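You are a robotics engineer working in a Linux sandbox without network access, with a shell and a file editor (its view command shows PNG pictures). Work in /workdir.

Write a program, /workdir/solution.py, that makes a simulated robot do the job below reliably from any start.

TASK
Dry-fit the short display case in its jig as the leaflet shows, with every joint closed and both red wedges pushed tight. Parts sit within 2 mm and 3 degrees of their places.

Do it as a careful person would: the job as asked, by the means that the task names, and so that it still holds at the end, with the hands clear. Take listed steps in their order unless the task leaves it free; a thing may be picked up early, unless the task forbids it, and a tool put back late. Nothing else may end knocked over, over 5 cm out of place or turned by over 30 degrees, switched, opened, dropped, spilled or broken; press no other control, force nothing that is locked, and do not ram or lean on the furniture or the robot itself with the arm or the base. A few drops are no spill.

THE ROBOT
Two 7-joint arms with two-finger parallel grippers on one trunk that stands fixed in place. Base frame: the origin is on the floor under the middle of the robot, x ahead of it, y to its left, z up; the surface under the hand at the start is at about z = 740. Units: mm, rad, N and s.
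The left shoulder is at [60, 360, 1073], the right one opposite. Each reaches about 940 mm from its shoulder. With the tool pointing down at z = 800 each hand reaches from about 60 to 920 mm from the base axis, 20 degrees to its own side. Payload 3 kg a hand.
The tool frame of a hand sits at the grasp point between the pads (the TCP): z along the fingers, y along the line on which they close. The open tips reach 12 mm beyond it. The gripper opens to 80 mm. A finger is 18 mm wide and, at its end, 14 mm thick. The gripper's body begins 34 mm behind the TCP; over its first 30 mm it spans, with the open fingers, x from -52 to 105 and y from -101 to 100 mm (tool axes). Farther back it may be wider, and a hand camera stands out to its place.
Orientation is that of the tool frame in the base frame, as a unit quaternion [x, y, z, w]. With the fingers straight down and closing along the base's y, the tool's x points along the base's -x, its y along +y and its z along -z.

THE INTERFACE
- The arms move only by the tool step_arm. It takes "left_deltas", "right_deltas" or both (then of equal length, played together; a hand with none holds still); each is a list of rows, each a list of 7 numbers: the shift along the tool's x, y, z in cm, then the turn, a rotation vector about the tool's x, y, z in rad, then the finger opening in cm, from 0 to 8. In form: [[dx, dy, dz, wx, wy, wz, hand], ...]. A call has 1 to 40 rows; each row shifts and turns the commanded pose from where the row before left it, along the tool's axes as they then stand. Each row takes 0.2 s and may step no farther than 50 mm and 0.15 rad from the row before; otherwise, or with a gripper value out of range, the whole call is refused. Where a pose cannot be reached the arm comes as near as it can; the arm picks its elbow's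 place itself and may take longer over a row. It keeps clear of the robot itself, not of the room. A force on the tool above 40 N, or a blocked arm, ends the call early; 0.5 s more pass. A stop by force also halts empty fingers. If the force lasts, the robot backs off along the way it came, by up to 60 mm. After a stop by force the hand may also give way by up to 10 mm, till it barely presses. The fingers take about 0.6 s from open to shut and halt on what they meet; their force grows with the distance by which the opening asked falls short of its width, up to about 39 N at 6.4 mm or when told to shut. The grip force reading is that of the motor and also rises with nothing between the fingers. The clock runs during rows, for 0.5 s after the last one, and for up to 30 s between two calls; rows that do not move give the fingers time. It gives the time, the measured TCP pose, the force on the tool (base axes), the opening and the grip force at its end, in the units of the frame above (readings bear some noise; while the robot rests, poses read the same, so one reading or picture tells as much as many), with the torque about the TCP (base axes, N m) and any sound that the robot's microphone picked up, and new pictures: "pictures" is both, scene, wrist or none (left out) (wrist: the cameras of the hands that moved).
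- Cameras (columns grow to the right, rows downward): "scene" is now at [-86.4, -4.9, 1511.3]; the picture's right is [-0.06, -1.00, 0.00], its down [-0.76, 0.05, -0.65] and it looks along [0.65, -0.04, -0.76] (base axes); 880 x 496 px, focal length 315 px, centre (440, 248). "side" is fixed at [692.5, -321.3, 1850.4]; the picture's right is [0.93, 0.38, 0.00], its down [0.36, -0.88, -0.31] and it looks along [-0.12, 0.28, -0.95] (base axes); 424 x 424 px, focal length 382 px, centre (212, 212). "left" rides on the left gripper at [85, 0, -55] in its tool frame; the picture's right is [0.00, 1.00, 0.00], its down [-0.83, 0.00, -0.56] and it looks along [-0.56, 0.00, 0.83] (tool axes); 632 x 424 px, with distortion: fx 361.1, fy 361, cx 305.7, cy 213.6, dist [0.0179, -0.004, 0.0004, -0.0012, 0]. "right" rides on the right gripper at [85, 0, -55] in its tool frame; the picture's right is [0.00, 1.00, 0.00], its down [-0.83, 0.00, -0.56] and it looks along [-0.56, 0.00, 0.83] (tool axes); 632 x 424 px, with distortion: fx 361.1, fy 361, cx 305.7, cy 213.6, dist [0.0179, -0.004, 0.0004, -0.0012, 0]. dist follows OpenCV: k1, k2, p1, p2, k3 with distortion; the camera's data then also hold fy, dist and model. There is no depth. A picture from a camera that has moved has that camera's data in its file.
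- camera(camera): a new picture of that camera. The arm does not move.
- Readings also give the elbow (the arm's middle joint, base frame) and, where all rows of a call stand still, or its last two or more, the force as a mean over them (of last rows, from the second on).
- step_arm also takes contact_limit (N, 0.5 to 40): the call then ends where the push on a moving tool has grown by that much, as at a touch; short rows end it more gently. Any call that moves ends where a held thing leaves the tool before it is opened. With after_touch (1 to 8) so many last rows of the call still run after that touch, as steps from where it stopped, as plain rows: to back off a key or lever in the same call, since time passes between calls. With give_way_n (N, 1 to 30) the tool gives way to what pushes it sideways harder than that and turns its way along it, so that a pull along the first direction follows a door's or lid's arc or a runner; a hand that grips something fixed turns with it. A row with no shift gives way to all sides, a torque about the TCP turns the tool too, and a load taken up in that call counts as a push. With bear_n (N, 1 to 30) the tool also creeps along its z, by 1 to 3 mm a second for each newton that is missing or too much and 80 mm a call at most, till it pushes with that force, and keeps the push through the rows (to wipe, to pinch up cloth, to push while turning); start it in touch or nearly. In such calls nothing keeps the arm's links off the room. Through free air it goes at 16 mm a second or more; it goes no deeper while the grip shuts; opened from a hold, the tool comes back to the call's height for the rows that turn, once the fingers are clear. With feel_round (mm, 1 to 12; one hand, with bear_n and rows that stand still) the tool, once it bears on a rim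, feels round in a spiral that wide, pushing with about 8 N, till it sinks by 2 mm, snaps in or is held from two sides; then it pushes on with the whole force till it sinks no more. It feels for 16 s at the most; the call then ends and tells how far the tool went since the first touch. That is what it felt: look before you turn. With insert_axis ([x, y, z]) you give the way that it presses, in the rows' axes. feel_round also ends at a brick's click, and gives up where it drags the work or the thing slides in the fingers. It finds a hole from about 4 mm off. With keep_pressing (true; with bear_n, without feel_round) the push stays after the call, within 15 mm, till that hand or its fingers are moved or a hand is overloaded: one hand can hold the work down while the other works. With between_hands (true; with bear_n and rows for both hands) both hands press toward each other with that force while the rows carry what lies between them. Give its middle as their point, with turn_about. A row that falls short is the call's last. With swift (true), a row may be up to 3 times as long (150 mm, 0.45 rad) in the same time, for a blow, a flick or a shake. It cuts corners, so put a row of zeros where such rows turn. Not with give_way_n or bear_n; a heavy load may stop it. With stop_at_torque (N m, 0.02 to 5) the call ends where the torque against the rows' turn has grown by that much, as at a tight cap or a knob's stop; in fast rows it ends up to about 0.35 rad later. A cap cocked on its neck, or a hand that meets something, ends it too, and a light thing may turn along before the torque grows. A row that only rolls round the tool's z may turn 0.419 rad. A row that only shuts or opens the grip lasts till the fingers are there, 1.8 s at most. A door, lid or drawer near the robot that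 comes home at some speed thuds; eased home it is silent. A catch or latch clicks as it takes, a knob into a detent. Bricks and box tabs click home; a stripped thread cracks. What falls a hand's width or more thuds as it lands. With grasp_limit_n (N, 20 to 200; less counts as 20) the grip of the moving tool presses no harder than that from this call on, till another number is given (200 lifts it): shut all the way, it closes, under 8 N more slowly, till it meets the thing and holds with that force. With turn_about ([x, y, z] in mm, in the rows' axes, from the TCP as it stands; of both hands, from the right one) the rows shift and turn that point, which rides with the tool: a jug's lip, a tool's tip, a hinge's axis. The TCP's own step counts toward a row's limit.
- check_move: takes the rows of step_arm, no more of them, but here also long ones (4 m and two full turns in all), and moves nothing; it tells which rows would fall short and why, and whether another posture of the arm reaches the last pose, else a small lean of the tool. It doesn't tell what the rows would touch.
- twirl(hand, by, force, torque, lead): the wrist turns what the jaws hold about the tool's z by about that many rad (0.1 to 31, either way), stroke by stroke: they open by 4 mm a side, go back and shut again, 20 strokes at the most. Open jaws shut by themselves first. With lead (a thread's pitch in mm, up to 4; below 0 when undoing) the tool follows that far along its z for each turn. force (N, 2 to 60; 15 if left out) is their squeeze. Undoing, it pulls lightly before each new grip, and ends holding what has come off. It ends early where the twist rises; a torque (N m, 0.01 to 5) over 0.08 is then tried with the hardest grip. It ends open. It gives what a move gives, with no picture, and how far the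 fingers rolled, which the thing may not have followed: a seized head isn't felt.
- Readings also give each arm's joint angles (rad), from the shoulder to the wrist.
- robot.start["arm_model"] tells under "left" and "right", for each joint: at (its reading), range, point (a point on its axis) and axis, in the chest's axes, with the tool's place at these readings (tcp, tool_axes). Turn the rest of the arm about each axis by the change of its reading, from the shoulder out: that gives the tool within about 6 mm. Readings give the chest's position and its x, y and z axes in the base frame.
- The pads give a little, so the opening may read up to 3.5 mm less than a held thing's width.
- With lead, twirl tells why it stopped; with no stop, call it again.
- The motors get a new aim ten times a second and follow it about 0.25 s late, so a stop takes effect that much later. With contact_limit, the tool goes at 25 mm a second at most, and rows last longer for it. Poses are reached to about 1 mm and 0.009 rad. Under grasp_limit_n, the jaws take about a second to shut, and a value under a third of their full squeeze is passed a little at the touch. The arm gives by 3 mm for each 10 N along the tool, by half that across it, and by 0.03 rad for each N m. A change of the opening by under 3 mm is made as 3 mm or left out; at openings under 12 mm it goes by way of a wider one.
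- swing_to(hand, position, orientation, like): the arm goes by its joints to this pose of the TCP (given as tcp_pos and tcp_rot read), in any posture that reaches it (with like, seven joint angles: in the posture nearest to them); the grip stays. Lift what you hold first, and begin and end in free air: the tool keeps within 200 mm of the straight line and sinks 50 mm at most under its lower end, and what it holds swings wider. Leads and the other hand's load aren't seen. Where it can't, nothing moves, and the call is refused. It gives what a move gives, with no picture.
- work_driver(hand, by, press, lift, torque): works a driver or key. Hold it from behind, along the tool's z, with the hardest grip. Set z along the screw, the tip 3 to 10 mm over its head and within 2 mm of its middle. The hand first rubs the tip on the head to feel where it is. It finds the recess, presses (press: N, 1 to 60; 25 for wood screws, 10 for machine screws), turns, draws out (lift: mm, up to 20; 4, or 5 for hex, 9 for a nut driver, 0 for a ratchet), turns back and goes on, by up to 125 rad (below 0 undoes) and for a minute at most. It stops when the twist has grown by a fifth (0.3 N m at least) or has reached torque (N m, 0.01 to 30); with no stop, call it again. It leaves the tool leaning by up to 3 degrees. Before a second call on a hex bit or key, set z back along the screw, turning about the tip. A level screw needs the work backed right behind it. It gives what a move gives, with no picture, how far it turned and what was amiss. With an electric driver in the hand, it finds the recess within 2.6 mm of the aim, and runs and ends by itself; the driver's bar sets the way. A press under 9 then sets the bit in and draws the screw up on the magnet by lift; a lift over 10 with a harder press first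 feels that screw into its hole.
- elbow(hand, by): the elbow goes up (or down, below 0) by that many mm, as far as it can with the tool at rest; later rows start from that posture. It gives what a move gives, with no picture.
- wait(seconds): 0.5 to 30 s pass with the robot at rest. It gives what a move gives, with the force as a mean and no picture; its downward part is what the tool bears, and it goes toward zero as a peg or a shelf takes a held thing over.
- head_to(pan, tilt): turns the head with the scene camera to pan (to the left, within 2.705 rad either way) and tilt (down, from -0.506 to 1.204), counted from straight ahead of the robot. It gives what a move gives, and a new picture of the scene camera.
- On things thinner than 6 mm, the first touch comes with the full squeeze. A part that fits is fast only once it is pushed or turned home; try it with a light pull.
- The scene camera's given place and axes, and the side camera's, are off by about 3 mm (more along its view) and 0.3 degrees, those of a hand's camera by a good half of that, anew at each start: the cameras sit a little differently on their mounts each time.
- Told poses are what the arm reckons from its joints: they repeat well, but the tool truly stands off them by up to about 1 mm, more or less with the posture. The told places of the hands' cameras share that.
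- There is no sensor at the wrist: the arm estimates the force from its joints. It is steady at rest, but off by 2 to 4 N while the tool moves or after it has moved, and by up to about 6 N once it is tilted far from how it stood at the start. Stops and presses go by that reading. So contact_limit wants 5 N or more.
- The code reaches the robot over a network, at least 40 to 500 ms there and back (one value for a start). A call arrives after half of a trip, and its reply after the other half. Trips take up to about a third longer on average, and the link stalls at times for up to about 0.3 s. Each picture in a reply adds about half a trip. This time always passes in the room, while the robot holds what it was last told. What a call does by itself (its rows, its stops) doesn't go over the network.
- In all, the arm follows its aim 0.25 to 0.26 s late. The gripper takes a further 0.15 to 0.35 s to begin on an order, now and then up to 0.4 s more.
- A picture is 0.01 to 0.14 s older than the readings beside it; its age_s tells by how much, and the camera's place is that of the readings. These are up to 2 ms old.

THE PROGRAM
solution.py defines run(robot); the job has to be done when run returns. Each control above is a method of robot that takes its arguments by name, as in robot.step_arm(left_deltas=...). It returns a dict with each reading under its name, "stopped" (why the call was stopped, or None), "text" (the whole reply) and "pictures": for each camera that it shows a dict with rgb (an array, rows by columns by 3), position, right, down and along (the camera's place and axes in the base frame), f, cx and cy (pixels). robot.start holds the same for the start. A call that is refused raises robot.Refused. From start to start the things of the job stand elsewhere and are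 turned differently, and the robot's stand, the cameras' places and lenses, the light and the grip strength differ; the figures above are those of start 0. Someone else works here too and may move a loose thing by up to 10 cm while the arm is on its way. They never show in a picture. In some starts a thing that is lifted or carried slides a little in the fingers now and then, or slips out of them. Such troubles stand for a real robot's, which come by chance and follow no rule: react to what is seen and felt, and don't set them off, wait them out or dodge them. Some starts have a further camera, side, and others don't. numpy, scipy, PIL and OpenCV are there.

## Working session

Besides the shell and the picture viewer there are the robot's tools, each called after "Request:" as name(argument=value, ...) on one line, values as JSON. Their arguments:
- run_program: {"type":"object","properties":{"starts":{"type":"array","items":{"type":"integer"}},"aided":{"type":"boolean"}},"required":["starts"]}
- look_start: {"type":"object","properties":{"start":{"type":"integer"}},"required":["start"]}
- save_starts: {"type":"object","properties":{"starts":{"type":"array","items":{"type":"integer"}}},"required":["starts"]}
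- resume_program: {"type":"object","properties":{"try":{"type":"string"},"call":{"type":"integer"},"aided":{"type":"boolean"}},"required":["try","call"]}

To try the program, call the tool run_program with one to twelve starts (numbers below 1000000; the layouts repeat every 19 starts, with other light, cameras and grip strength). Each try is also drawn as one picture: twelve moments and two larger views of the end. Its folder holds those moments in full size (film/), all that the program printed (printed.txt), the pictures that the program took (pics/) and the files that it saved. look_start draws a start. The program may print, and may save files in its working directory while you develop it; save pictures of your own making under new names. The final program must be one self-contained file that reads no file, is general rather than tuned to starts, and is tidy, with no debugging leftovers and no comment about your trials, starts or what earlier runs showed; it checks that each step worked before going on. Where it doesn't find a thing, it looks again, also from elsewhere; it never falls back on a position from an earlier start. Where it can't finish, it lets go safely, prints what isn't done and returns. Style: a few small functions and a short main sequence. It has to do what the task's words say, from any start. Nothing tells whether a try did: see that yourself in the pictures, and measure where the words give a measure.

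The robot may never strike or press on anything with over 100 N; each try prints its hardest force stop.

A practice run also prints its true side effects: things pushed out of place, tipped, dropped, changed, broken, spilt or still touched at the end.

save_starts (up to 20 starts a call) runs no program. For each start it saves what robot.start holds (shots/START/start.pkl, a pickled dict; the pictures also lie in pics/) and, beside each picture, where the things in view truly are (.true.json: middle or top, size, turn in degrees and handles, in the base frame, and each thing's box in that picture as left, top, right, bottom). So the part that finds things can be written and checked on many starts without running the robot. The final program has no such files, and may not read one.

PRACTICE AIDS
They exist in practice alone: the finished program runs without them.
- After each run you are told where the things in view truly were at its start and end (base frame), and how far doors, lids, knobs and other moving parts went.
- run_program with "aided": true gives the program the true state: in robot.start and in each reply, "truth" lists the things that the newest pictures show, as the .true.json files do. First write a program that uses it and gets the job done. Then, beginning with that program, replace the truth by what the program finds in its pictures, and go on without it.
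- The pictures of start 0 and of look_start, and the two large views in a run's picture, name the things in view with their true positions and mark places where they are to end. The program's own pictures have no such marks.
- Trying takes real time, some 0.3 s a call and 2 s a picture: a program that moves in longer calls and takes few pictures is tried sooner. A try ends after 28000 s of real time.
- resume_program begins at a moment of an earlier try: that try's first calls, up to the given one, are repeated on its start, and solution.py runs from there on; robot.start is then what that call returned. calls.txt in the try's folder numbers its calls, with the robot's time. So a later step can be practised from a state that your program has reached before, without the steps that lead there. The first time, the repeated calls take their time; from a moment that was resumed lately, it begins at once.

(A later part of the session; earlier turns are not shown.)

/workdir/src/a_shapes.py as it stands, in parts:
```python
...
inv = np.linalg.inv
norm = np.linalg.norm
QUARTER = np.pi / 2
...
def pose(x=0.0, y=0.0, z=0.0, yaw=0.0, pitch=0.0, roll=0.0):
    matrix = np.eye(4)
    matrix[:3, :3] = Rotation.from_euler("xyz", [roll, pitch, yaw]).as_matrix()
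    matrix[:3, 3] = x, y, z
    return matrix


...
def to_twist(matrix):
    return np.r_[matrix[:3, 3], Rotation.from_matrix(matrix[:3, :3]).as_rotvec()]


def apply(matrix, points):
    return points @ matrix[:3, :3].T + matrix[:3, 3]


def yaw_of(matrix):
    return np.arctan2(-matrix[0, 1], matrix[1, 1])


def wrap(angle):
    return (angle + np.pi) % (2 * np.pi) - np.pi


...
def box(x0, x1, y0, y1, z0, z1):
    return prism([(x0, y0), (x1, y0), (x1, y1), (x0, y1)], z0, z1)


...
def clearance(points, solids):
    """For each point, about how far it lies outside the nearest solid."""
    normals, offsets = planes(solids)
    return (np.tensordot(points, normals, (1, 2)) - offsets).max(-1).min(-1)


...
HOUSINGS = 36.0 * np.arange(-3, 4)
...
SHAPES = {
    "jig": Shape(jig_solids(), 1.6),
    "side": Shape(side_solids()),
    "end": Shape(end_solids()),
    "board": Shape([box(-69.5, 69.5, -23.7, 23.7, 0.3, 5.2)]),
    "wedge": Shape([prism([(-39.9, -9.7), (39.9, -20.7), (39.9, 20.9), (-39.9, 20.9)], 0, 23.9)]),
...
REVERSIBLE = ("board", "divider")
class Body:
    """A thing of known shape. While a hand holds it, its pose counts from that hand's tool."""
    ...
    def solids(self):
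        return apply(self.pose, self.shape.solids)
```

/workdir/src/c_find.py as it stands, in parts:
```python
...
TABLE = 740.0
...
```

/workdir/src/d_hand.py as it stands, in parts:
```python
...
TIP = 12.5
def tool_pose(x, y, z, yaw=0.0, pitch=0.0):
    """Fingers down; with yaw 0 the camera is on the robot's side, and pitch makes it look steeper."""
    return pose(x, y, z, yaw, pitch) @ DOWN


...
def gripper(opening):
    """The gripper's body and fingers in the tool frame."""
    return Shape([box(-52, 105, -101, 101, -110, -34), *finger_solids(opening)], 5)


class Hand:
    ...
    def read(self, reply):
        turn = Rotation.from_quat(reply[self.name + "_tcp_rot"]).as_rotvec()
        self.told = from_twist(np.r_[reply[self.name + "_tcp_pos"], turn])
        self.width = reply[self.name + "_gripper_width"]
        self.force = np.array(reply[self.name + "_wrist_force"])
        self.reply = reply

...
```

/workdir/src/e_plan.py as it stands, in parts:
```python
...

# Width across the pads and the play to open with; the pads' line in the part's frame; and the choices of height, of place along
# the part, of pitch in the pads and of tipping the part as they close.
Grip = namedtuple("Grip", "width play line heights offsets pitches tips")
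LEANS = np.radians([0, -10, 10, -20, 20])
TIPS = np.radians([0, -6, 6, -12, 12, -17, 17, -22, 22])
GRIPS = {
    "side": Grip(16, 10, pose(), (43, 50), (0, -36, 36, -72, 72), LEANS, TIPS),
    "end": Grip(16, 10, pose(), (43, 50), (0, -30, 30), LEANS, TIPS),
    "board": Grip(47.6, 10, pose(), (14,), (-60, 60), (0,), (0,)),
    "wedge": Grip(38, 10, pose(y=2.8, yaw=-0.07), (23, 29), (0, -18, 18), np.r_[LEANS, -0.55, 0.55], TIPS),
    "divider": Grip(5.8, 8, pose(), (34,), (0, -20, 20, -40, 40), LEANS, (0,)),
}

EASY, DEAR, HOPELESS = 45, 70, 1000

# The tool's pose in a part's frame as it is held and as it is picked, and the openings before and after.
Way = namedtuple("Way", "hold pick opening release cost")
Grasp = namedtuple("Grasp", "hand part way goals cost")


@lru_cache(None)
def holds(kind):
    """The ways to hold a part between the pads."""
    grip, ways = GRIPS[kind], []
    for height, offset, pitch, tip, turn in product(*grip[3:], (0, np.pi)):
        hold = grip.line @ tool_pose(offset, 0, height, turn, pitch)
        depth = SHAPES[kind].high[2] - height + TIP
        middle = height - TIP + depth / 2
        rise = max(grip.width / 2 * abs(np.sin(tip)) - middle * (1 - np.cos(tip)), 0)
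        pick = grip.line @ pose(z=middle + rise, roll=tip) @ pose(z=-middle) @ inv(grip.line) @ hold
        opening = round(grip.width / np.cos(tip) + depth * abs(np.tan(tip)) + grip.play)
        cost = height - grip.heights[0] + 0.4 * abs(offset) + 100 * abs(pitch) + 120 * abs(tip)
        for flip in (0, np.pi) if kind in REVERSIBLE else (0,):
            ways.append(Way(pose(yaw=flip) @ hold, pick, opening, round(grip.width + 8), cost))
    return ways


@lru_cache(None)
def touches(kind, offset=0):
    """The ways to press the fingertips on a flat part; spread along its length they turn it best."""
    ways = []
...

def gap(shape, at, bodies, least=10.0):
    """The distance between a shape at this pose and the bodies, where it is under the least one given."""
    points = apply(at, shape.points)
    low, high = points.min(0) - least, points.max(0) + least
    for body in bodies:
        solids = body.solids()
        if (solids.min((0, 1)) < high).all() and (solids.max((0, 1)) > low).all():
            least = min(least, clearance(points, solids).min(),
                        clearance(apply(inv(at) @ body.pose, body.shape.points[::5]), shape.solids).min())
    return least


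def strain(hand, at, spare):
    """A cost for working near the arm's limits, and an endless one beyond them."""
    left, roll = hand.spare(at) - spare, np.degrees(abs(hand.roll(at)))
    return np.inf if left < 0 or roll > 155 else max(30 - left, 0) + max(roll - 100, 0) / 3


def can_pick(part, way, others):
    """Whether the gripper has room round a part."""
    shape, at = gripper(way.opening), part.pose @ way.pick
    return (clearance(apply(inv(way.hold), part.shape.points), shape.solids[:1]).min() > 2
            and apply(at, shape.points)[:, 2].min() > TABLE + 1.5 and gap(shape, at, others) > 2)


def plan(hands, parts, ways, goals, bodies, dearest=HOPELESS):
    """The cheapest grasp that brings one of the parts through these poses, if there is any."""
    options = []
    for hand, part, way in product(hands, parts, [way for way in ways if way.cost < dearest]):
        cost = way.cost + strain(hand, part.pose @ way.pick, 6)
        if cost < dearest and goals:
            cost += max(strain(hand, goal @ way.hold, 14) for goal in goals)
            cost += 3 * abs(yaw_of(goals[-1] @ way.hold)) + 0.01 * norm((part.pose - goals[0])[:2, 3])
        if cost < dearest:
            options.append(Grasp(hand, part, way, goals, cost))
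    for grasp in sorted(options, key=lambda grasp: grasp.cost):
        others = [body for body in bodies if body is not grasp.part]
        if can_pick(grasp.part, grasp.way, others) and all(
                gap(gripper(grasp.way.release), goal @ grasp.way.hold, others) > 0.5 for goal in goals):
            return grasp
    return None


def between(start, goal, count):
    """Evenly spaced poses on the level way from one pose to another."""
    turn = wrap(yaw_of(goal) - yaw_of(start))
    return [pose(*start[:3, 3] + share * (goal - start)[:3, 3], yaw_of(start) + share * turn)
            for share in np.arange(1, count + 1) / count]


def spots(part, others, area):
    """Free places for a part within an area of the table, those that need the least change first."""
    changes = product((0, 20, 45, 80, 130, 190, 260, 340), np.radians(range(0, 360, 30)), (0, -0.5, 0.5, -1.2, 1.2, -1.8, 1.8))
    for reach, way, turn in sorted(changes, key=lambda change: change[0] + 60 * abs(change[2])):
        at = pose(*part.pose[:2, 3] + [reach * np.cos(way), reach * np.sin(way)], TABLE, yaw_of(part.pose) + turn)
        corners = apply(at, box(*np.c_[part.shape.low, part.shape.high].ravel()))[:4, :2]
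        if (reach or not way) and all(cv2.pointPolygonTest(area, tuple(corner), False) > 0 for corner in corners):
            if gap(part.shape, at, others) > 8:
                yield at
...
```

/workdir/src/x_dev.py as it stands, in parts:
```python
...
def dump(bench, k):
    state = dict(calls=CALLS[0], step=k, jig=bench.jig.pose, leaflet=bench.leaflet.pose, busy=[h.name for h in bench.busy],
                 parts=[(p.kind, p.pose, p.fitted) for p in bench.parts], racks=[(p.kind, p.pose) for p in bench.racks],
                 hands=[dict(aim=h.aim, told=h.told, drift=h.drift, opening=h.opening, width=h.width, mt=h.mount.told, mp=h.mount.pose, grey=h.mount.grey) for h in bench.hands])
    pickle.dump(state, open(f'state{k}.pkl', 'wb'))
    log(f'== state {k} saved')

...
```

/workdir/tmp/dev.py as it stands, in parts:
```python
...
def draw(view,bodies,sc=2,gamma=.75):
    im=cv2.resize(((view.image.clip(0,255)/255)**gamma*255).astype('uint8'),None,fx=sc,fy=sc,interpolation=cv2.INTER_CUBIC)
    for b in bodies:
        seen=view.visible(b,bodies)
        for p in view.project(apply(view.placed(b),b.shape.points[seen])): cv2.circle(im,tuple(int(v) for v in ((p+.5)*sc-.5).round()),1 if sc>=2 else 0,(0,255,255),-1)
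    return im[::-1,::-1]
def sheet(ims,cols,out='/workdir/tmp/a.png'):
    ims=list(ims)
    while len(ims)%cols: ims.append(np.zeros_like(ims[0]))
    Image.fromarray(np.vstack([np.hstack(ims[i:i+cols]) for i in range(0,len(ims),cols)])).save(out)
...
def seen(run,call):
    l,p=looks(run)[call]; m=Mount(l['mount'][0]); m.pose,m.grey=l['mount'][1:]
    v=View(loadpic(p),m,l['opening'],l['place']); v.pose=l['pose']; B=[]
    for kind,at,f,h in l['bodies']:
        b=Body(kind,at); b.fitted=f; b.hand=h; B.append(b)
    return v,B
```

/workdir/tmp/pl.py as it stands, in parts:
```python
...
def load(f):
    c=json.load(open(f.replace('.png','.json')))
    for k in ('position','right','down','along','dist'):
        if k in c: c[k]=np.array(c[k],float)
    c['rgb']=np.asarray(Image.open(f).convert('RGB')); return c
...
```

```bash
cd /workdir && for s in 4 8 10 18; do echo "--- $s"; sed -n '/== 4 lay/,/== 6/p' runs/019_start$s/log.txt | grep -v "saved\|took\|==" | cut -c1-150; done; echo; for s in 0 17; do sed -n '/== 19/,$p' runs/019_start$s/log.txt | head -12 | cut -c1-330; done; grep -h -A8 "== 3 close" runs/019_start2/log.txt | cut -c1-400
```

```text
--- 4
c86 sight board left 26 (x-60 z14 p0 t0 yaw -4) (524.38,343.62,755.42 yaw -4.02 tilt -0.08,-0.01) 0.99 moved [0.27 0.43 -0.41 0.00 0.03 -0.00]
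c89   gripped 46.3 [-0.7  0.5  2.1] [0.13 -0.24 1.01 0.11 -0.08 0.11]
c92 anchor [-0.17 -0.30 0.31 -0.01 0.00 -0.00]
c92   gauge 0.74 [-0.26 0.25 -0.38 -0.02 0.04 0.11] (-60.36,0.13,12.74 yaw 0.11 tilt 0.12,-0.02)
c92   gauge 1.0 [-3.10 0.18 1.63 0.00 -4.85 0.00] (-64.10,0.18,9.59 yaw 0.00 tilt -4.75,0.00)
c93   lead True [-0.1  -0.44  0.51] 0.11 -0.39 -0.14] [-0.3  0.2  3.1]
c94   lead True [0.53 0.16 0.64] 0.11 -0.51 -0.14] [ 0.1 -0.8  3. ]
c96   goal y 120.00706151803467
c98   measured board (-38.40,118.67,5.98 yaw 0.19 tilt 0.49,0.13) 0.92
c98 anchor [0.14 -0.01 0.03 0.02 0.00 0.01]
c100   drag board left 5 (x12 z18 p0 t0 yaw -90) touch -0.26 [-2.4  2.2  7.6]
c101     steer [ 0.01 -0.29  2.67] [-2.   0.   7.4]
c102     steer [-0.69  0.11  2.47] [-1.9 -1.   5.8]
c103     steer [-0.19 -0.39  2.56] [-1.5 -0.1  6.2]
c104     steer [-0.19  0.1   2.26] [-2.5  0.3  7.8]
c105     steer [-0.79 -0.1   2.36] [-2.1 -0.3  7.5]
c107   measured board (-3.00,118.72,6.04 yaw -0.09 tilt -0.01,-0.01) 0.76
c107 anchor [0.34 -0.17 0.02 0.01 0.00 0.02]
--- 8
c86 sight board left 26 (x-60 z14 p0 t0 yaw 1) (496.60,384.57,755.22 yaw 0.54 tilt -0.02,-0.01) 0.95 moved [0.60 0.18 -0.22 0.01 -0.02 0.03]
c89   gripped 46.2 [1.1 0.2 0.5] [0.60 0.60 0.54 0.11 -0.13 0.08]
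c92 anchor [0.35 -0.29 0.39 -0.01 0.02 0.01]
c92   gauge 0.98 [-0.54 -0.07 -0.32 -0.02 0.04 0.05] (-61.11,-0.12,13.32 yaw 0.05 tilt 0.17,-0.02)
c93   lead True [ 0.63 -0.31 -0.89] 0.14 0.10 0.15] [0.7 0.9 0.6]
c94   lead True [ 0.81 -0.26  1.68] -0.09 -0.25 0.15] [1.3 1.7 5.1]
c96   goal y 119.98119111799643
c98   measured board (-33.89,118.54,5.85 yaw 0.28 tilt 0.25,-0.07) 1.0
c98 anchor [-0.18 -0.35 0.00 0.04 0.03 0.00]
c100   drag board left 5 (x12 z18 p0 t0 yaw -90) touch 0.61 [-1.7  3.2  8. ]
c101   STOP stopped in row 8 (left hand): the force on the tool passed its limit at 40 N (the readings are from after the stop); the commanded pose is
c103   measured board (-27.65,118.87,5.81 yaw 0.00 tilt -0.02,0.01) 1.0
c103 anchor [0.23 -0.13 0.28 0.05 0.04 0.01]
--- 10
c86 sight board left 26 (x-60 z14 p0 t0 yaw -13) (665.36,418.54,755.03 yaw -13.04 tilt 0.02,0.03) 0.93 moved [0.23 0.66 -0.12 0.00 -0.04 -0.01]
c89   gripped 46.6 [ 0.4 -0.3  2.1] [0.44 0.13 0.11 0.13 -0.11 0.17]
c92 anchor [0.01 0.09 0.16 -0.01 0.01 -0.00]
c92   gauge 0.87 [-0.71 0.04 -0.58 0.00 0.07 0.08] (-61.11,-0.05,13.51 yaw 0.08 tilt 0.18,0.00)
c93   lead True [ 0.41 -0.57 -0.26] 0.13 -0.14 -0.19] [-0.6 -0.6  1.3]
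c94   lead True [ 0.49 -0.57  2.21] 0.02 -0.49 -0.08] [0.  0.  5.3]
c96   goal y 119.97767519475718
c98   measured board (-34.75,117.77,5.84 yaw 0.33 tilt 0.47,0.05) 1.0
c98 anchor [-0.41 -0.75 -0.14 0.04 -0.01 0.01]
c100   drag board left 5 (x12 z18 p0 t0 yaw -90) touch 0.64 [-1.6  0.6  8.4]
c101     steer [-0.35 -0.26  2.03] [-2.4 -1.3  7.2]
c102     steer [-0.25 -0.06  2.32] [-1.5 -0.6  7.3]
c103     steer [-0.15  0.04  2.02] [-1.7 -0.9  6.2]
c104     steer [0.15 0.44 2.21] [-1.5 -0.9  6.8]
c105     steer [ 0.15 -0.16  2.11] [-3.1 -0.5  7.3]
c107   measured board (-5.12,119.16,5.83 yaw -0.03 tilt -0.01,0.01) 0.77
c107 anchor [-0.16 -0.66 -0.15 0.03 -0.03 0.02]
--- 18
c86 sight board left 26 (x-60 z14 p0 t0 yaw -2) (473.74,452.54,755.31 yaw -2.01 tilt -0.03,0.03) 0.96 moved [0.63 0.77 -0.38 -0.00 0.04 0.07]
c89   gripped 46.5 [-0.4  1.8  1.1] [0.37 -0.45 0.84 0.04 0.20 0.05]
c92 anchor [0.23 -0.06 0.09 -0.01 0.01 0.01]
c92   gauge 0.82 [-0.67 0.27 -0.41 -0.00 0.06 0.02] (-61.06,0.25,12.60 yaw 0.02 tilt -0.14,-0.00)
c93   lead True [0.67 0.24 0.19] -0.33 -0.25 0.02] [0.1 1.6 0.1]
c94   lead True [ 0.94 -0.03  2.35] -0.22 -0.59 0.02] [-0.6  2.1  3.9]
c96   goal y 120.06719335001605
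c98   measured board (-34.20,118.83,5.83 yaw 0.97 tilt 0.59,-0.15) 0.95
c98 anchor [-0.35 -0.45 -0.12 0.00 0.02 0.01]
c100   drag board left 5 (x12 z18 p0 t0 yaw -89) touch 0.83 [-2.   1.9  7.5]
c101     steer [-0.64 -0.38  1.95] [-3.3  1.5  6. ]
c102     steer [0.56 0.12 1.95] [-2.4  1.7  6.2]
c103     steer [-0.14  0.32  1.95] [-3.3  1.4  6.9]
c104     steer [-0.14  0.43  1.95] [-3.7  2.1  8.1]
c105     steer [0.16 0.23 1.85] [-3.2  1.4  7.2]
c107   measured board (-0.49,119.46,5.83 yaw 0.36 tilt -0.01,-0.00) 0.77
c107 anchor [-0.21 -0.57 -0.04 -0.01 0.01 0.00]

c277 == 19 lay_wedge
c279 sight wedge right 10 (x-0 z23 p0 t0 yaw -27) (742.71,-370.26,739.79 yaw 156.52 tilt -0.04,-0.04) 0.96 moved [-0.29 0.08 0.08 -0.00 0.03 0.03]
c282   gripped 36.7 [-1.1  1.4  0.8] [0.17 -0.05 0.09 0.04 0.04 0.06]
c284   STOP stopped in row 23 (right hand): the held thing left the tool; the commanded pose is now the measured one
c284 TROUBLE a part slipped out of the right hand [('wedge', '(403.35,21.87,814.68 yaw -90.29 tilt 0.04,0.08)', 'stood', '(742.71,-370.26,739.79 yaw 156.52 tilt -0.04,-0.04)', 0.0)]
c311 found [('d', np.float64(0.85))] 18
c311 relocate wedge right 1 (x-0 z36 p0 t0 yaw -15) to (683.92,-253.94,740.00 yaw 107.75 tilt 0.00,0.00)
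c313 sight wedge right 1 (x-0 z36 p0 t0 yaw -15) (684.23,-253.93,739.43 yaw 79.07 tilt -0.03,-0.13) 1.0 moved [0.08 -0.30 -0.30 -0.06 0.00 -0.03]
c315   drag wedge right 1 (x-0 z36 p0 t0 yaw -15) touch 0.38 [-2.1 -1.4  6.3]
c316     steer [0.66 0.05 1.65] [-0.7  1.1  3.7]
c317     steer [0.38 0.48 1.61] [0.5 2.6 4.8]
c318     steer [0.87 0.21 1.46] [-1.8 -0.7  5. ]
c356 == 19 lay_wedge
c358 sight wedge right 9 (x-0 z23 p0 t0 yaw 99) (747.23,-303.19,739.54 yaw -76.83 tilt 0.02,0.11) 1.0 moved [-0.28 -0.37 0.16 0.01 -0.01 -0.08]
c361   gripped 36.7 [-1.2  2.3 -0.1] [-0.42 -0.25 -0.05 -0.01 -0.25 -0.18]
c363   STOP stopped in row 18 (right hand): the held thing left the tool; the commanded pose is now the measured one
c363 TROUBLE a part slipped out of the right hand [('wedge', '(504.54,23.06,817.05 yaw -90.20 tilt -0.16,-0.08)', 'stood', '(747.23,-303.19,739.54 yaw -76.83 tilt 0.02,0.11)', 26.5)]
c390 found [('d', np.float64(0.84))] 18
c392 sight wedge right 20 (x18 z23 p0 t0 yaw 70) (828.13,-275.95,739.59 yaw -106.24 tilt -0.02,0.06) 1.0 moved [-0.23 0.27 0.14 -0.00 0.01 -0.25]
c395   gripped 39.0 [-0.3  1.2  2. ] [-0.85 0.06 0.49 0.16 -0.10 0.11]
c398 anchor [0.25 -0.85 0.20 -0.01 0.01 0.00]
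c398   gauge 0.52 [0.20 -0.06 0.04 0.01 -0.02 -0.03] (-16.73,2.74,22.58 yaw 175.96 tilt -0.08,-0.00)
c398   gauge 0.98 [5.29 0.87 0.67 0.35 1.16 -0.12] (-11.16,3.56,23.57 yaw 175.86 tilt -1.28,-0.26)
c399   STOP stopped in row 11 (right hand): the force on the tool changed by as much as was asked; the commanded pose now lies on the row's line, as far along as the tool got
c74 == 3 close_corner
c76 anchor [0.24 0.07 0.06 -0.00 0.01 -0.01]
c78   STOP t: 207.8
left_tcp_pos: [705.9, -121.6, 812.1]
left_tcp_rot: [0.0, 1.0, 0.0, 0.002]
left_wrist_force: [0.6, -0.5, -1.8]
left_moment: [0.09, -0.01, 0.0]
left_gripper_width: 0.0
left_gripper_force: 27.8
```

```bash
cd /workdir && cat > tmp/t11.py <<'EOF'
exec(open('/workdir/tmp/dev.py').read())
ims=[]
for a in sys.argv[1:]:
    run,c=a.split(':'); v,B=seen(run,int(c)); ims.append(draw(v,[b for b in B if b.fitted or b.hand] if '+' not in os.environ.get('M','') else B,1 if len(sys.argv)>5 else 1.4))
sheet(ims,2 if len(ims)<=4 else 3)
EOF
OMP_NUM_THREADS=1 python tmp/t11.py 019_start8:98 019_start8:103 019_start10:107 019_start0:107; sed -n '/== 5 slide/,/== 6/p' runs/019_start0/log.txt | cut -c1-120;  grep -A3 "c101   STOP" runs/019_start8/log.txt | cut -c1-500
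```

```text
c98 == 5 slide_board
c98   goal y 119.9700187044333
c100   measured board (-34.19,118.54,5.98 yaw 0.45 tilt 0.59,0.10) 1.0
c100 anchor [0.10 -0.54 -0.17 0.00 0.00 0.01]
c102   drag board left 5 (x12 z18 p0 t0 yaw -90) touch 0.62 [-3.9  0.2  9.4]
c103     steer [ 0.31 -0.81  2.1 ] [-3.2 -2.3  5.4]
c104     steer [-0.09 -0.51  2.1 ] [-3.1 -2.9  5.7]
c105     steer [0.11 0.69 2.2 ] [-2.2 -2.8  5.3]
c106     steer [0.41 0.29 2.1 ] [-1.7 -0.1  6.7]
c107     steer [-0.29 -0.01  2.  ] [-3.2 -2.4  5.2]
c109   measured board (0.96,119.33,6.01 yaw -0.25 tilt 0.01,-0.01) 1.0
c109 anchor [-0.03 -0.58 -0.30 -0.03 0.01 0.02]
c109 took 16 s real, t = 247.7
c109 == state 6 saved
c109 == 6 lay_board
c101   STOP stopped in row 8 (left hand): the force on the tool passed its limit at 40 N (the readings are from after the stop); the commanded pose is now the measured one
c103   measured board (-27.65,118.87,5.81 yaw 0.00 tilt -0.02,0.01) 1.0
c103 anchor [0.23 -0.13 0.28 0.05 0.04 0.01]
c103 took 10 s real, t = 261.6Traceback (most recent call last):
  File "/workdir/tmp/t11.py", line 4, in <module>
    run,c=a.split(':'); v,B=seen(run,int(c)); ims.append(draw(v,[b for b in B if b.fitted or b.hand] if '+' not in os.environ.get('M','') else B,1 if len(sys.argv)>5 else 1.4))
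                            ~~~~^^^^^^^^^^^^
  File "<string>", line 59, in seen
KeyError: 107
```

View /workdir/tmp/a.png

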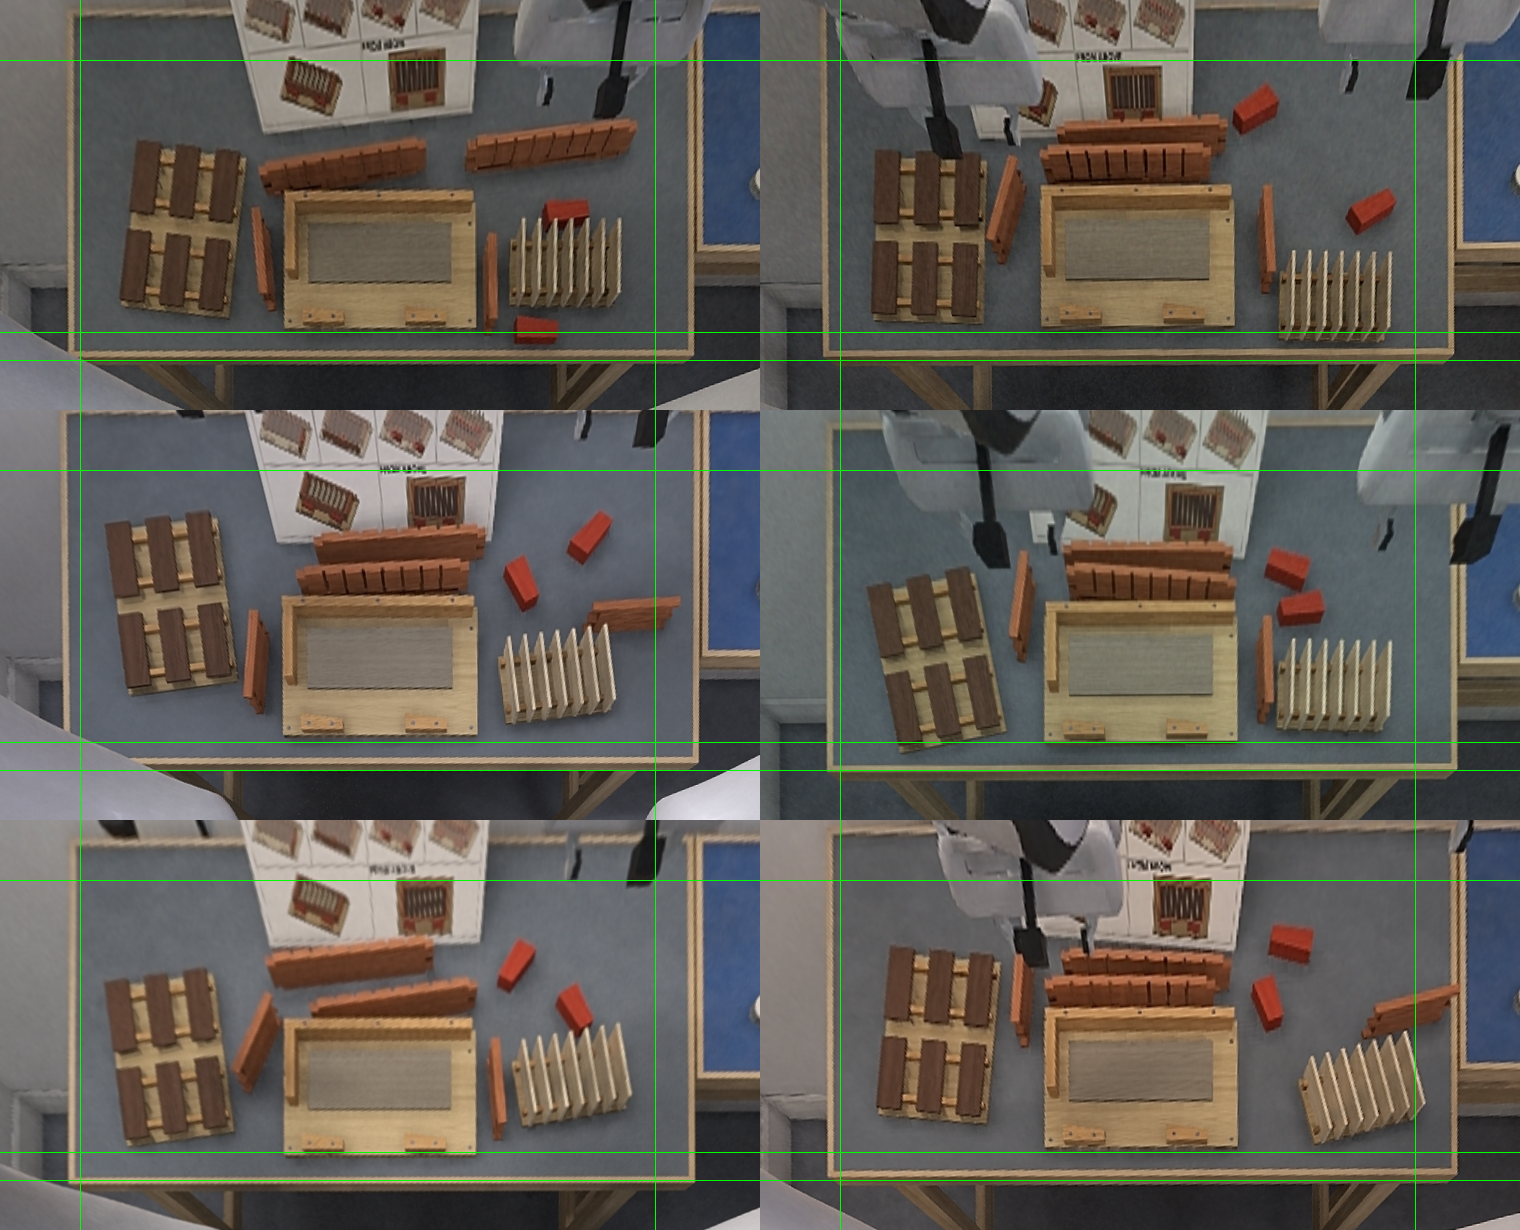

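```bash
cd /workdir && OMP_NUM_THREADS=1 python tmp/t11.py 019_start8:98 019_start8:103 019_start10:107 019_start0:109
```

```text
(no output)
```

View /workdir/tmp/a.png

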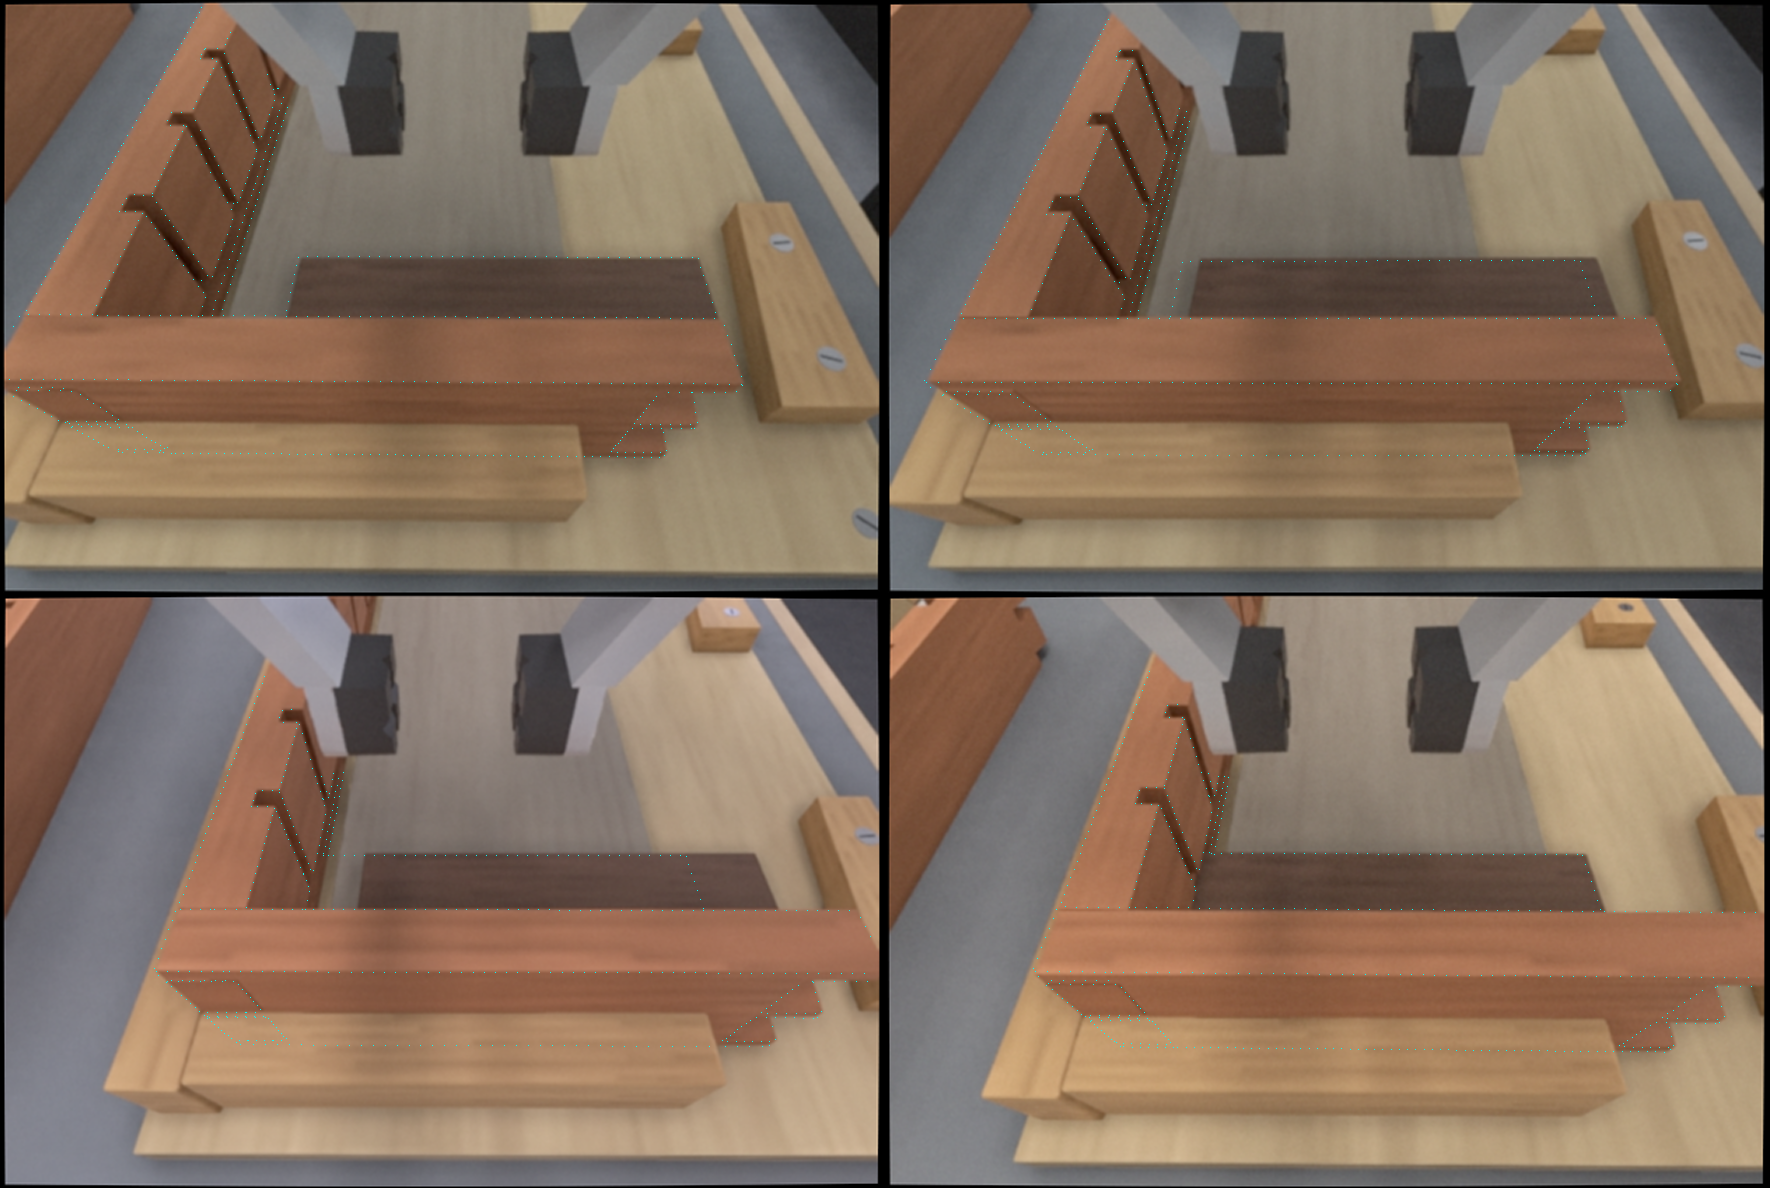

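```bash
cd /workdir && grep -h -B1 "TROUBLE a part" runs/019_start17/log.txt | cut -c1-260; grep -h -B3 "STOP" runs/019_start7/log.txt | cut -c1-200; grep -h "gauge" runs/019_start*/log.txt | awk '$3<0.76' | wc -l; for s in 0 4 8 10 11 13 18 2 7 17; do echo -n "$s: picks $(grep -c gripped runs/019_start$s/log.txt) "; grep -h "gauge" runs/019_start$s/log.txt | awk '$3<0.76{getline; printf "%s ", $0}' | sed 's/  */ /g; s/([^)]*)//g'; echo; done; grep -h "sight" runs/019_start*/log.txt | grep -v "p0 t0" | cut -c1-130
python - <<'EOF'
import pickle
for s in (0,4,8,10,11,13,18):
    S=pickle.load(open(f'/workdir/runs/019_start{s}/state1.pkl','rb'))
    pickle.dump([('jig',S['jig']),('leaflet',S['leaflet'])]+[(k,p) for k,p,f in S['parts']],open(f'/workdir/tmp/world{s}.pkl','wb')); print(s,len(S['parts']),end='; ')
EOF
```

```text
c248   STOP stopped in row 7 (left hand): the held thing left the tool; the commanded pose is now the measured one
c248 TROUBLE a part slipped out of the left hand [('board', '(708.89,401.95,815.67 yaw 9.29 tilt -0.00,-0.10)', 'stood', '(727.83,508.84,755.16 yaw 11.25 tilt -0.02,0.05)', 0.0)]
--
c363   STOP stopped in row 18 (right hand): the held thing left the tool; the commanded pose is now the measured one
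c363 TROUBLE a part slipped out of the right hand [('wedge', '(504.54,23.06,817.05 yaw -90.20 tilt -0.16,-0.08)', 'stood', '(747.23,-303.19,739.54 yaw -76.83 tilt 0.02,0.11)', 26.5)]
c76 == state 3 saved
c76 == 3 close_corner
c78 anchor [1.12 0.06 0.62 0.00 0.02 -0.00]
c81   STOP stopped in row 9 (left hand): the force on the tool changed by as much as was asked; the commanded pose now lies on the row's line, as far along as the tool got
--
c117 anchor [0.99 0.33 0.37 -0.01 0.01 -0.02]
c117   gauge 1.0 [-0.30 0.24 -0.19 0.00 0.02 0.06] (-59.88,0.18,13.57 yaw 0.06 tilt 0.20,0.00)
c118   lead True [0.58 0.43 0.83] -0.01 -0.12 0.11] [1.3 1.  1. ]
c119   STOP stopped in row 4 (left hand): the force on the tool passed its limit at 40 N (the readings are from after the stop); the commanded pose is now the measured one
5
0: picks 12 c253 gauge 1.0 [-0.75 0.09 5.58 -0.02 -0.39 0.02]  
4: picks 6 c92 gauge 1.0 [-3.10 0.18 1.63 0.00 -4.85 0.00]  
8: picks 7 
10: picks 7 
11: picks 7 
13: picks 19 c186 gauge 1.0 [-1.69 0.10 1.53 0.06 -4.27 -0.09]  
18: picks 8 
2: picks 15 
7: picks 8 
17: picks 13 c134 gauge 0.98 [-2.80 0.26 2.09 0.00 -4.50 0.02]  c398 gauge 0.98 [5.29 0.87 0.67 0.35 1.16 -0.12]  
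c42 sight side right 43 (x0 z43 p0 t17 yaw 83) (829.77,-115.03,740.19 yaw -96.68 tilt 0.01,-0.13) 0.85 moved [0.03 -0.82 0.22 -0.3
c249 sight side left 59 (x36 z50 p10 t6 yaw -90) (777.42,35.54,740.30 yaw 90.07 tilt 0.06,-0.20) 0.98 moved [0.22 -0.26 0.26 0.01 
c312 sight wedge right 62 (x-18 z29 p10 t6 yaw -74) (832.69,-253.97,739.86 yaw 110.31 tilt -0.01,-0.08) 1.0 moved [-0.60 -0.56 0.1
c42 sight side right 31 (x0 z43 p0 t12 yaw 85) (778.92,-10.43,739.96 yaw -94.83 tilt 0.04,0.34) 0.86 moved [0.28 -0.06 0.03 0.03 -
c321 sight side left 96 (x72 z50 p10 t12 yaw -91) (828.74,-4.40,740.20 yaw 88.98 tilt 0.17,-0.18) 0.94 moved [-0.33 0.34 0.35 0.16
c41 sight side left 18 (x0 z43 p0 t6 yaw -89) (791.81,78.40,740.64 yaw -89.40 tilt -0.15,0.28) 0.97 moved [-0.33 -0.26 0.34 0.01 0
c278 sight side left 69 (x0 z43 p0 t17 yaw -88) (840.11,47.66,740.34 yaw 92.21 tilt 0.01,-0.15) 0.96 moved [0.44 0.18 0.47 0.21 -0
c341 sight wedge right 145 (x-18 z29 p20 t22 yaw 123) (909.95,-173.94,739.61 yaw -52.94 tilt -0.00,0.03) 0.78 moved [0.83 -0.75 0.
0 19; 4 19; 8 19; 10 19; 11 19; 13 19; 18 19; 
```

```bash
cd /workdir && python - <<'EOF'
s=open('src/e_plan.py').read()
a=s.index("# Width across"); b=s.index("def gap(")
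s=s[:a]+'''# Width across the pads and the play to open with; the pads' line in the part's frame; and the choices of
# height, of place along the part, of pitch in the pads, and of tipping or twisting the part as they close.
Grip = namedtuple("Grip", "width play line heights offsets pitches tips twists")
LEANS = np.radians([0, -10, 10, -20, 20])
TIPS = np.radians([0, -6, 6, -12, 12, -17, 17, -22, 22])
GRIPS = {
    "side": Grip(16, 10, pose(), (43, 50), (0, -36, 36, -72, 72), LEANS, TIPS, (0,)),
    "end": Grip(16, 10, pose(), (43, 50), (0, -30, 30), LEANS, TIPS, (0,)),
    "board": Grip(47.6, 10, pose(), (14,), (-60, 60), (0,), (0,), (0,)),
    "wedge": Grip(38, 10, pose(y=2.8, yaw=-0.07), (23, 29), (0, -18, 18), np.r_[LEANS, -0.52, 0.52], TIPS[:5],
                  (0, -0.25, 0.25, -0.5, 0.5)),
    "divider": Grip(5.8, 8, pose(), (34,), (0, -20, 20, -40, 40), LEANS, (0,), (0,)),
}

EASY, DEAR, HOPELESS = 45, 70, 1000

# The tool's pose in a part's frame as it is held and as it is picked, and the opening to pick it with.
Way = namedtuple("Way", "hold pick opening cost")
Grasp = namedtuple("Grasp", "hand part way goal cost")


@lru_cache(None)
def holds(kind):
    """The ways to hold a part between the pads."""
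    grip, ways = GRIPS[kind], []
    for height, offset, pitch, tip, twist, turn in product(*grip[3:], (0, np.pi)):
        hold = grip.line @ tool_pose(offset, 0, height, turn, pitch)
        depth, slant = SHAPES[kind].high[2] - height + TIP, grip.width / 2 * abs(np.tan(tip))
        pivot = grip.line @ pose(offset, 0, height - TIP + depth / 2)
        rise = max(slant - pivot[2, 3] * (1 - np.cos(tip)), 0)
        pick = pivot @ pose(z=rise, yaw=twist, roll=tip) @ inv(pivot) @ hold
        opening = grip.width / np.cos(tip) / np.cos(twist) + depth * abs(np.tan(tip)) + 22 * abs(np.tan(twist))
        cost = height - grip.heights[0] + 0.4 * abs(offset) + 100 * abs(pitch) + 120 * abs(tip) + 80 * abs(twist)
        if depth - slant - rise > 3:
            ways += [Way(pose(yaw=flip) @ hold, pick, round(opening + grip.play), cost)
                     for flip in ((0, np.pi) if kind in REVERSIBLE else (0,))]
    return ways


def release(kind):
    return round(GRIPS[kind].width + 8)


'''+s[b:]
a=s.index("def can_pick(")
s=s[:a]+'''def can_pick(part, way, others):
    """Whether the gripper has room round a part."""
    shape, at = gripper(way.opening), part.pose @ way.pick
    return (clearance(apply(inv(way.hold), part.shape.points), shape.solids[:1]).min() > 2
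            and apply(at, shape.points)[:, 2].min() > TABLE + 1.5 and gap(shape, at, others) > 2)


def can_put(part, hold, goal, others):
    """Whether the gripper has room to let a part go at a pose."""
    return gap(gripper(release(part.kind)), goal @ hold, others) > 0.5


def plan(hands, parts, ways, goal, bodies, dearest=HOPELESS):
    """The cheapest grasp that brings one of the parts to a pose, or just lifts it, if there is any."""
    options = []
    for hand, part, way in product(hands, parts, [way for way in ways if way.cost < dearest]):
        cost = way.cost + strain(hand, part.pose @ way.pick, 6)
        if cost < dearest and goal is not None:
            cost += strain(hand, goal @ way.hold, 14)
            cost += 3 * abs(yaw_of(goal @ way.hold)) + 0.01 * norm((part.pose - goal)[:2, 3])
        if cost < dearest:
            options.append(Grasp(hand, part, way, goal, cost))
    for grasp in sorted(options, key=price):
        others = [body for body in bodies if body is not grasp.part]
        if can_pick(grasp.part, grasp.way, others) and (goal is None or can_put(grasp.part, grasp.way.hold, goal, others)):
            return grasp
    return None


def price(grasp):
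    return grasp.cost if grasp else HOPELESS


def spots(shape, near, others, area):
    """Free places for a shape within an area of the table, those that differ least from a pose first."""
    changes = product((0, 20, 45, 80, 130, 190, 260, 340), np.radians(range(0, 360, 30)),
                      (0, -0.5, 0.5, -1.2, 1.2, -1.8, 1.8))
    for reach, way, turn in sorted(changes, key=lambda change: change[0] + 60 * abs(change[2])):
        at = pose(*near[:2, 3] + [reach * np.cos(way), reach * np.sin(way)], TABLE, yaw_of(near) + turn)
        corners = apply(at, box(*np.c_[shape.low, shape.high].ravel()))[:4, :2]
        if (reach or not way) and all(cv2.pointPolygonTest(area, tuple(corner), False) > 0 for corner in corners):
            if gap(shape, at, others) > 8:
                yield at


def removal(hands, part, suits, bodies, area):
    """A grasp that takes a part to the nearest free place that suits."""
    others = [body for body in bodies if body is not part]
    standing = [body for body in others if not body.foreseen]
    lift = plan(hands, [part], holds(part.kind), None, standing)
    if lift is None:
        return None
    ways = [way for way in holds(part.kind) if way.cost < lift.cost + 25
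            and min(strain(hand, part.pose @ way.pick, 6) for hand in hands) < np.inf and can_pick(part, way, standing)]
    for spot in spots(part.shape, part.pose, others, area):
        grasp = plan(hands, [part], ways, spot, standing, lift.cost + 25)
        if grasp and suits(Body(part.kind, spot), others):
            return grasp
    return None


def rearrangement(hands, wanted, goal, bodies, area):
    """The easiest move of a loose part that helps to fetch one of the wanted parts: of itself or of one in its way."""
    ways, standing = holds(wanted[0].kind), [body for body in bodies if not body.foreseen]

    def handy(moved, others):
        return plan(hands, [moved], ways, goal, [body for body in others if not body.foreseen], EASY)

    def aside(moved, others):
        return (gap(moved.shape, moved.pose, wanted, 110) >= 110
                and plan(hands, [moved], holds(moved.kind), None, others, EASY))

    lift = price(plan(hands, wanted, ways, None, standing))
    moves = [removal(hands, part, handy, bodies, area) for part in wanted if part.kind not in REVERSIBLE]
    for part in standing if lift > EASY else ():
        if part.kind in ("side", "end", "wedge") and not part.fitted and gap(part.shape, part.pose, wanted, 110) < 110:
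            if part not in wanted and price(plan(hands, wanted, ways, None, [body for body in standing if body is not part])) < lift - 15:
                moves.append(removal(hands, part, aside, bodies, area))
    return min(moves, key=price, default=None)
'''
open('src/e_plan.py','w').write(s)
EOF
cat > tmp/t4.py <<'EOF'
exec(open('/workdir/tmp/dev.py').read())
class R: pass
Q=QUARTER
def d(g):
    h=inv(GRIPS[g.part.kind].line)@g.way.hold; r=to_twist(g.way.pick@inv(g.way.hold))[3:]*57.3
    return f'{g.part.kind[0]}{g.hand.name[0].upper()}{g.cost:.0f}'+(f'(x{h[0,3]:.0f} z{h[2,3]:.0f} p{np.degrees(np.arcsin(np.hypot(h[0,2],h[1,2]))):.0f} t{r[0]:.0f} w{r[2]:.0f})' if g.part.kind!='board' and g.cost>44 else '')
for s in map(int,sys.argv[1:]):
    r=R(); r.start=pickle.load(open(f'/workdir/shots/{s}/start.pkl','rb')); hands=[Hand(r,'left'),Hand(r,'right')]
    W=[Body(k,p) for k,p in pickle.load(open(f'tmp/world{s}.pkl','rb'))]; J=W[0].pose
    W+=[Body(b.kind+' rack',b.pose) for b in W if b.kind in REVERSIBLE]
    area=np.float32(apply(J,box(-175,420,-590,590,0,0))[:4,:2])
    steps=[('side',pose(69.5,-3,0,-Q)),('end',pose(-27,150.5))]+[('board',pose(-21,120-48*k-(33 if k==0 else 1.5),6)) for k in range(6)]+[('end',pose(-27,-153.8,0,2*Q)),('side',pose(-97,0,0,Q)),('wedge',pose(-136,20,0,-Q)),('wedge',pose(-102,-176,0,-Q))]+[('divider',pose(0,y,11.5)) for y in HOUSINGS[::-1]]
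    out=[]; t=time.time(); nw=0
    def do(g):
        out.append('MOVE['+d(g)+' by %.0f,%.0f,%.0f]'%(*(g.goal-g.part.pose)[:2,3],np.degrees(wrap(yaw_of(g.goal)-yaw_of(g.part.pose))))); g.part.pose=g.goal
    later=[Body('side',J@pose(72,0,0,-Q),True),Body('end',J@pose(0,152),True),Body('end',J@pose(0,-152),True)]
    S=[b for b in W if b.kind=='side']; near=J@steps[9][1]; far=J@steps[0][1]
    def worth(o):
        a,b=o; rest=[o for o in W if o is not a and o.kind!='end']+later
        return price(plan(hands,[a],holds('side'),far,W))+1.5*price(plan(hands,[b],holds('side'),near,rest))
    first=min(permutations(S),key=worth)[0]
    for k,(kind,goal) in enumerate(steps):
        goal=J@goal; parts=[b for b in W if b.kind==kind and not b.fitted] if k else [first]
        for _ in range(3):
            g=plan(hands,parts,holds(kind),goal,W)
            if price(g)<DEAR: break
            m=rearrangement(hands,parts,goal,W+later,area)
            if price(m)>=price(g): break
            do(m)
        if g is None: out.append(f'{kind} NONE'); p=parts[0]
        else:
            p=g.part
            if kind not in REVERSIBLE or g.cost>44: out.append(d(g))
        p.pose=goal; p.fitted=True
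        if kind=='board': p.pose=J@pose(1,120-48*(k-2),6)
        if kind=='end': p.pose=J@pose(27)@inv(J)@p.pose
        if k==9: p.pose=J@pose(-72,0,0,Q)
        if kind=='wedge': p.pose=J@pose(-100.9,(115,-85)[nw],0,-Q); nw+=1
    print(s,' '.join(out),round(time.time()-t),flush=True)
EOF
export OMP_NUM_THREADS=1; python tmp/t4.py 0 1 2 3 4 5 6 7 8 > tmp/o1.txt 2>&1 & python tmp/t4.py 9 10 11 12 13 14 15 16 17 18 > tmp/o2.txt 2>&1; wait; cat tmp/o1.txt tmp/o2.txt
```

```text
0 sR5 eL1 eL1 sL15 wR10 wR57(x-0 z23 p0 t0 w29) 2
1 sL6 eL1 eL1 sR21 wR55(x-18 z29 p0 t0 w14) MOVE[wR65(x-18 z23 p0 t6 w29) by 20,0,0] wR19 17
2 sL18 eL1 eR1 sL68(x36 z43 p0 t-17 w0) wR11 MOVE[wR170(x-18 z23 p30 t12 w29) by -80,0,0] wR31 2
3 sL58(x36 z50 p0 t-6 w0) eL4 eL4 sL7 wR15 wR42 2
4 sL5 eL1 eL1 sL33 wR10 MOVE[wR17 by 0,0,29] wR41 5
5 sL5 eL1 eR3 sL15 wR16 MOVE[wR52(x-18 z29 p0 t0 w-14) by -17,10,29] wR36 6
6 sL6 eL4 eL17 MOVE[sL31 by -65,113,0] sL39 wR19 wR46(x18 z29 p0 t6 w0) 7
7 sL5 eL1 eR13 sL50(x0 z50 p0 t-17 w0) wR10 wR21 3
8 sL41 eL4 eL7 sL8 wR9 wR12 3
9 sR32 eL4 eL60(x0 z43 p0 t17 w0) sR40 wR8 wR8 2
10 sL5 eL1 eL1 sL33 wR16 wR43 2
11 sR43 eL1 eL1 sL7 wR8 wR23 1
12 sL30 eL1 eR29 sL12 wR8 wR34 1
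13 sR6 eL1 eR4 sL40 wR25 MOVE[wR19 by -39,-23,0] wR41 4
14 sL5 eL2 eR4 sL40 wR30 wR32 1
15 sL7 eL1 eL1 sR34 wR10 wR9 1
16 sL6 eL1 eL1 sL33 wR9 wL11 2
17 sR31 eR12 eL4 sL83(x72 z43 p0 t-12 w0) wR9 wR19 4
18 sL6 eL1 eL1 sL8 wR17 wR20 1
```

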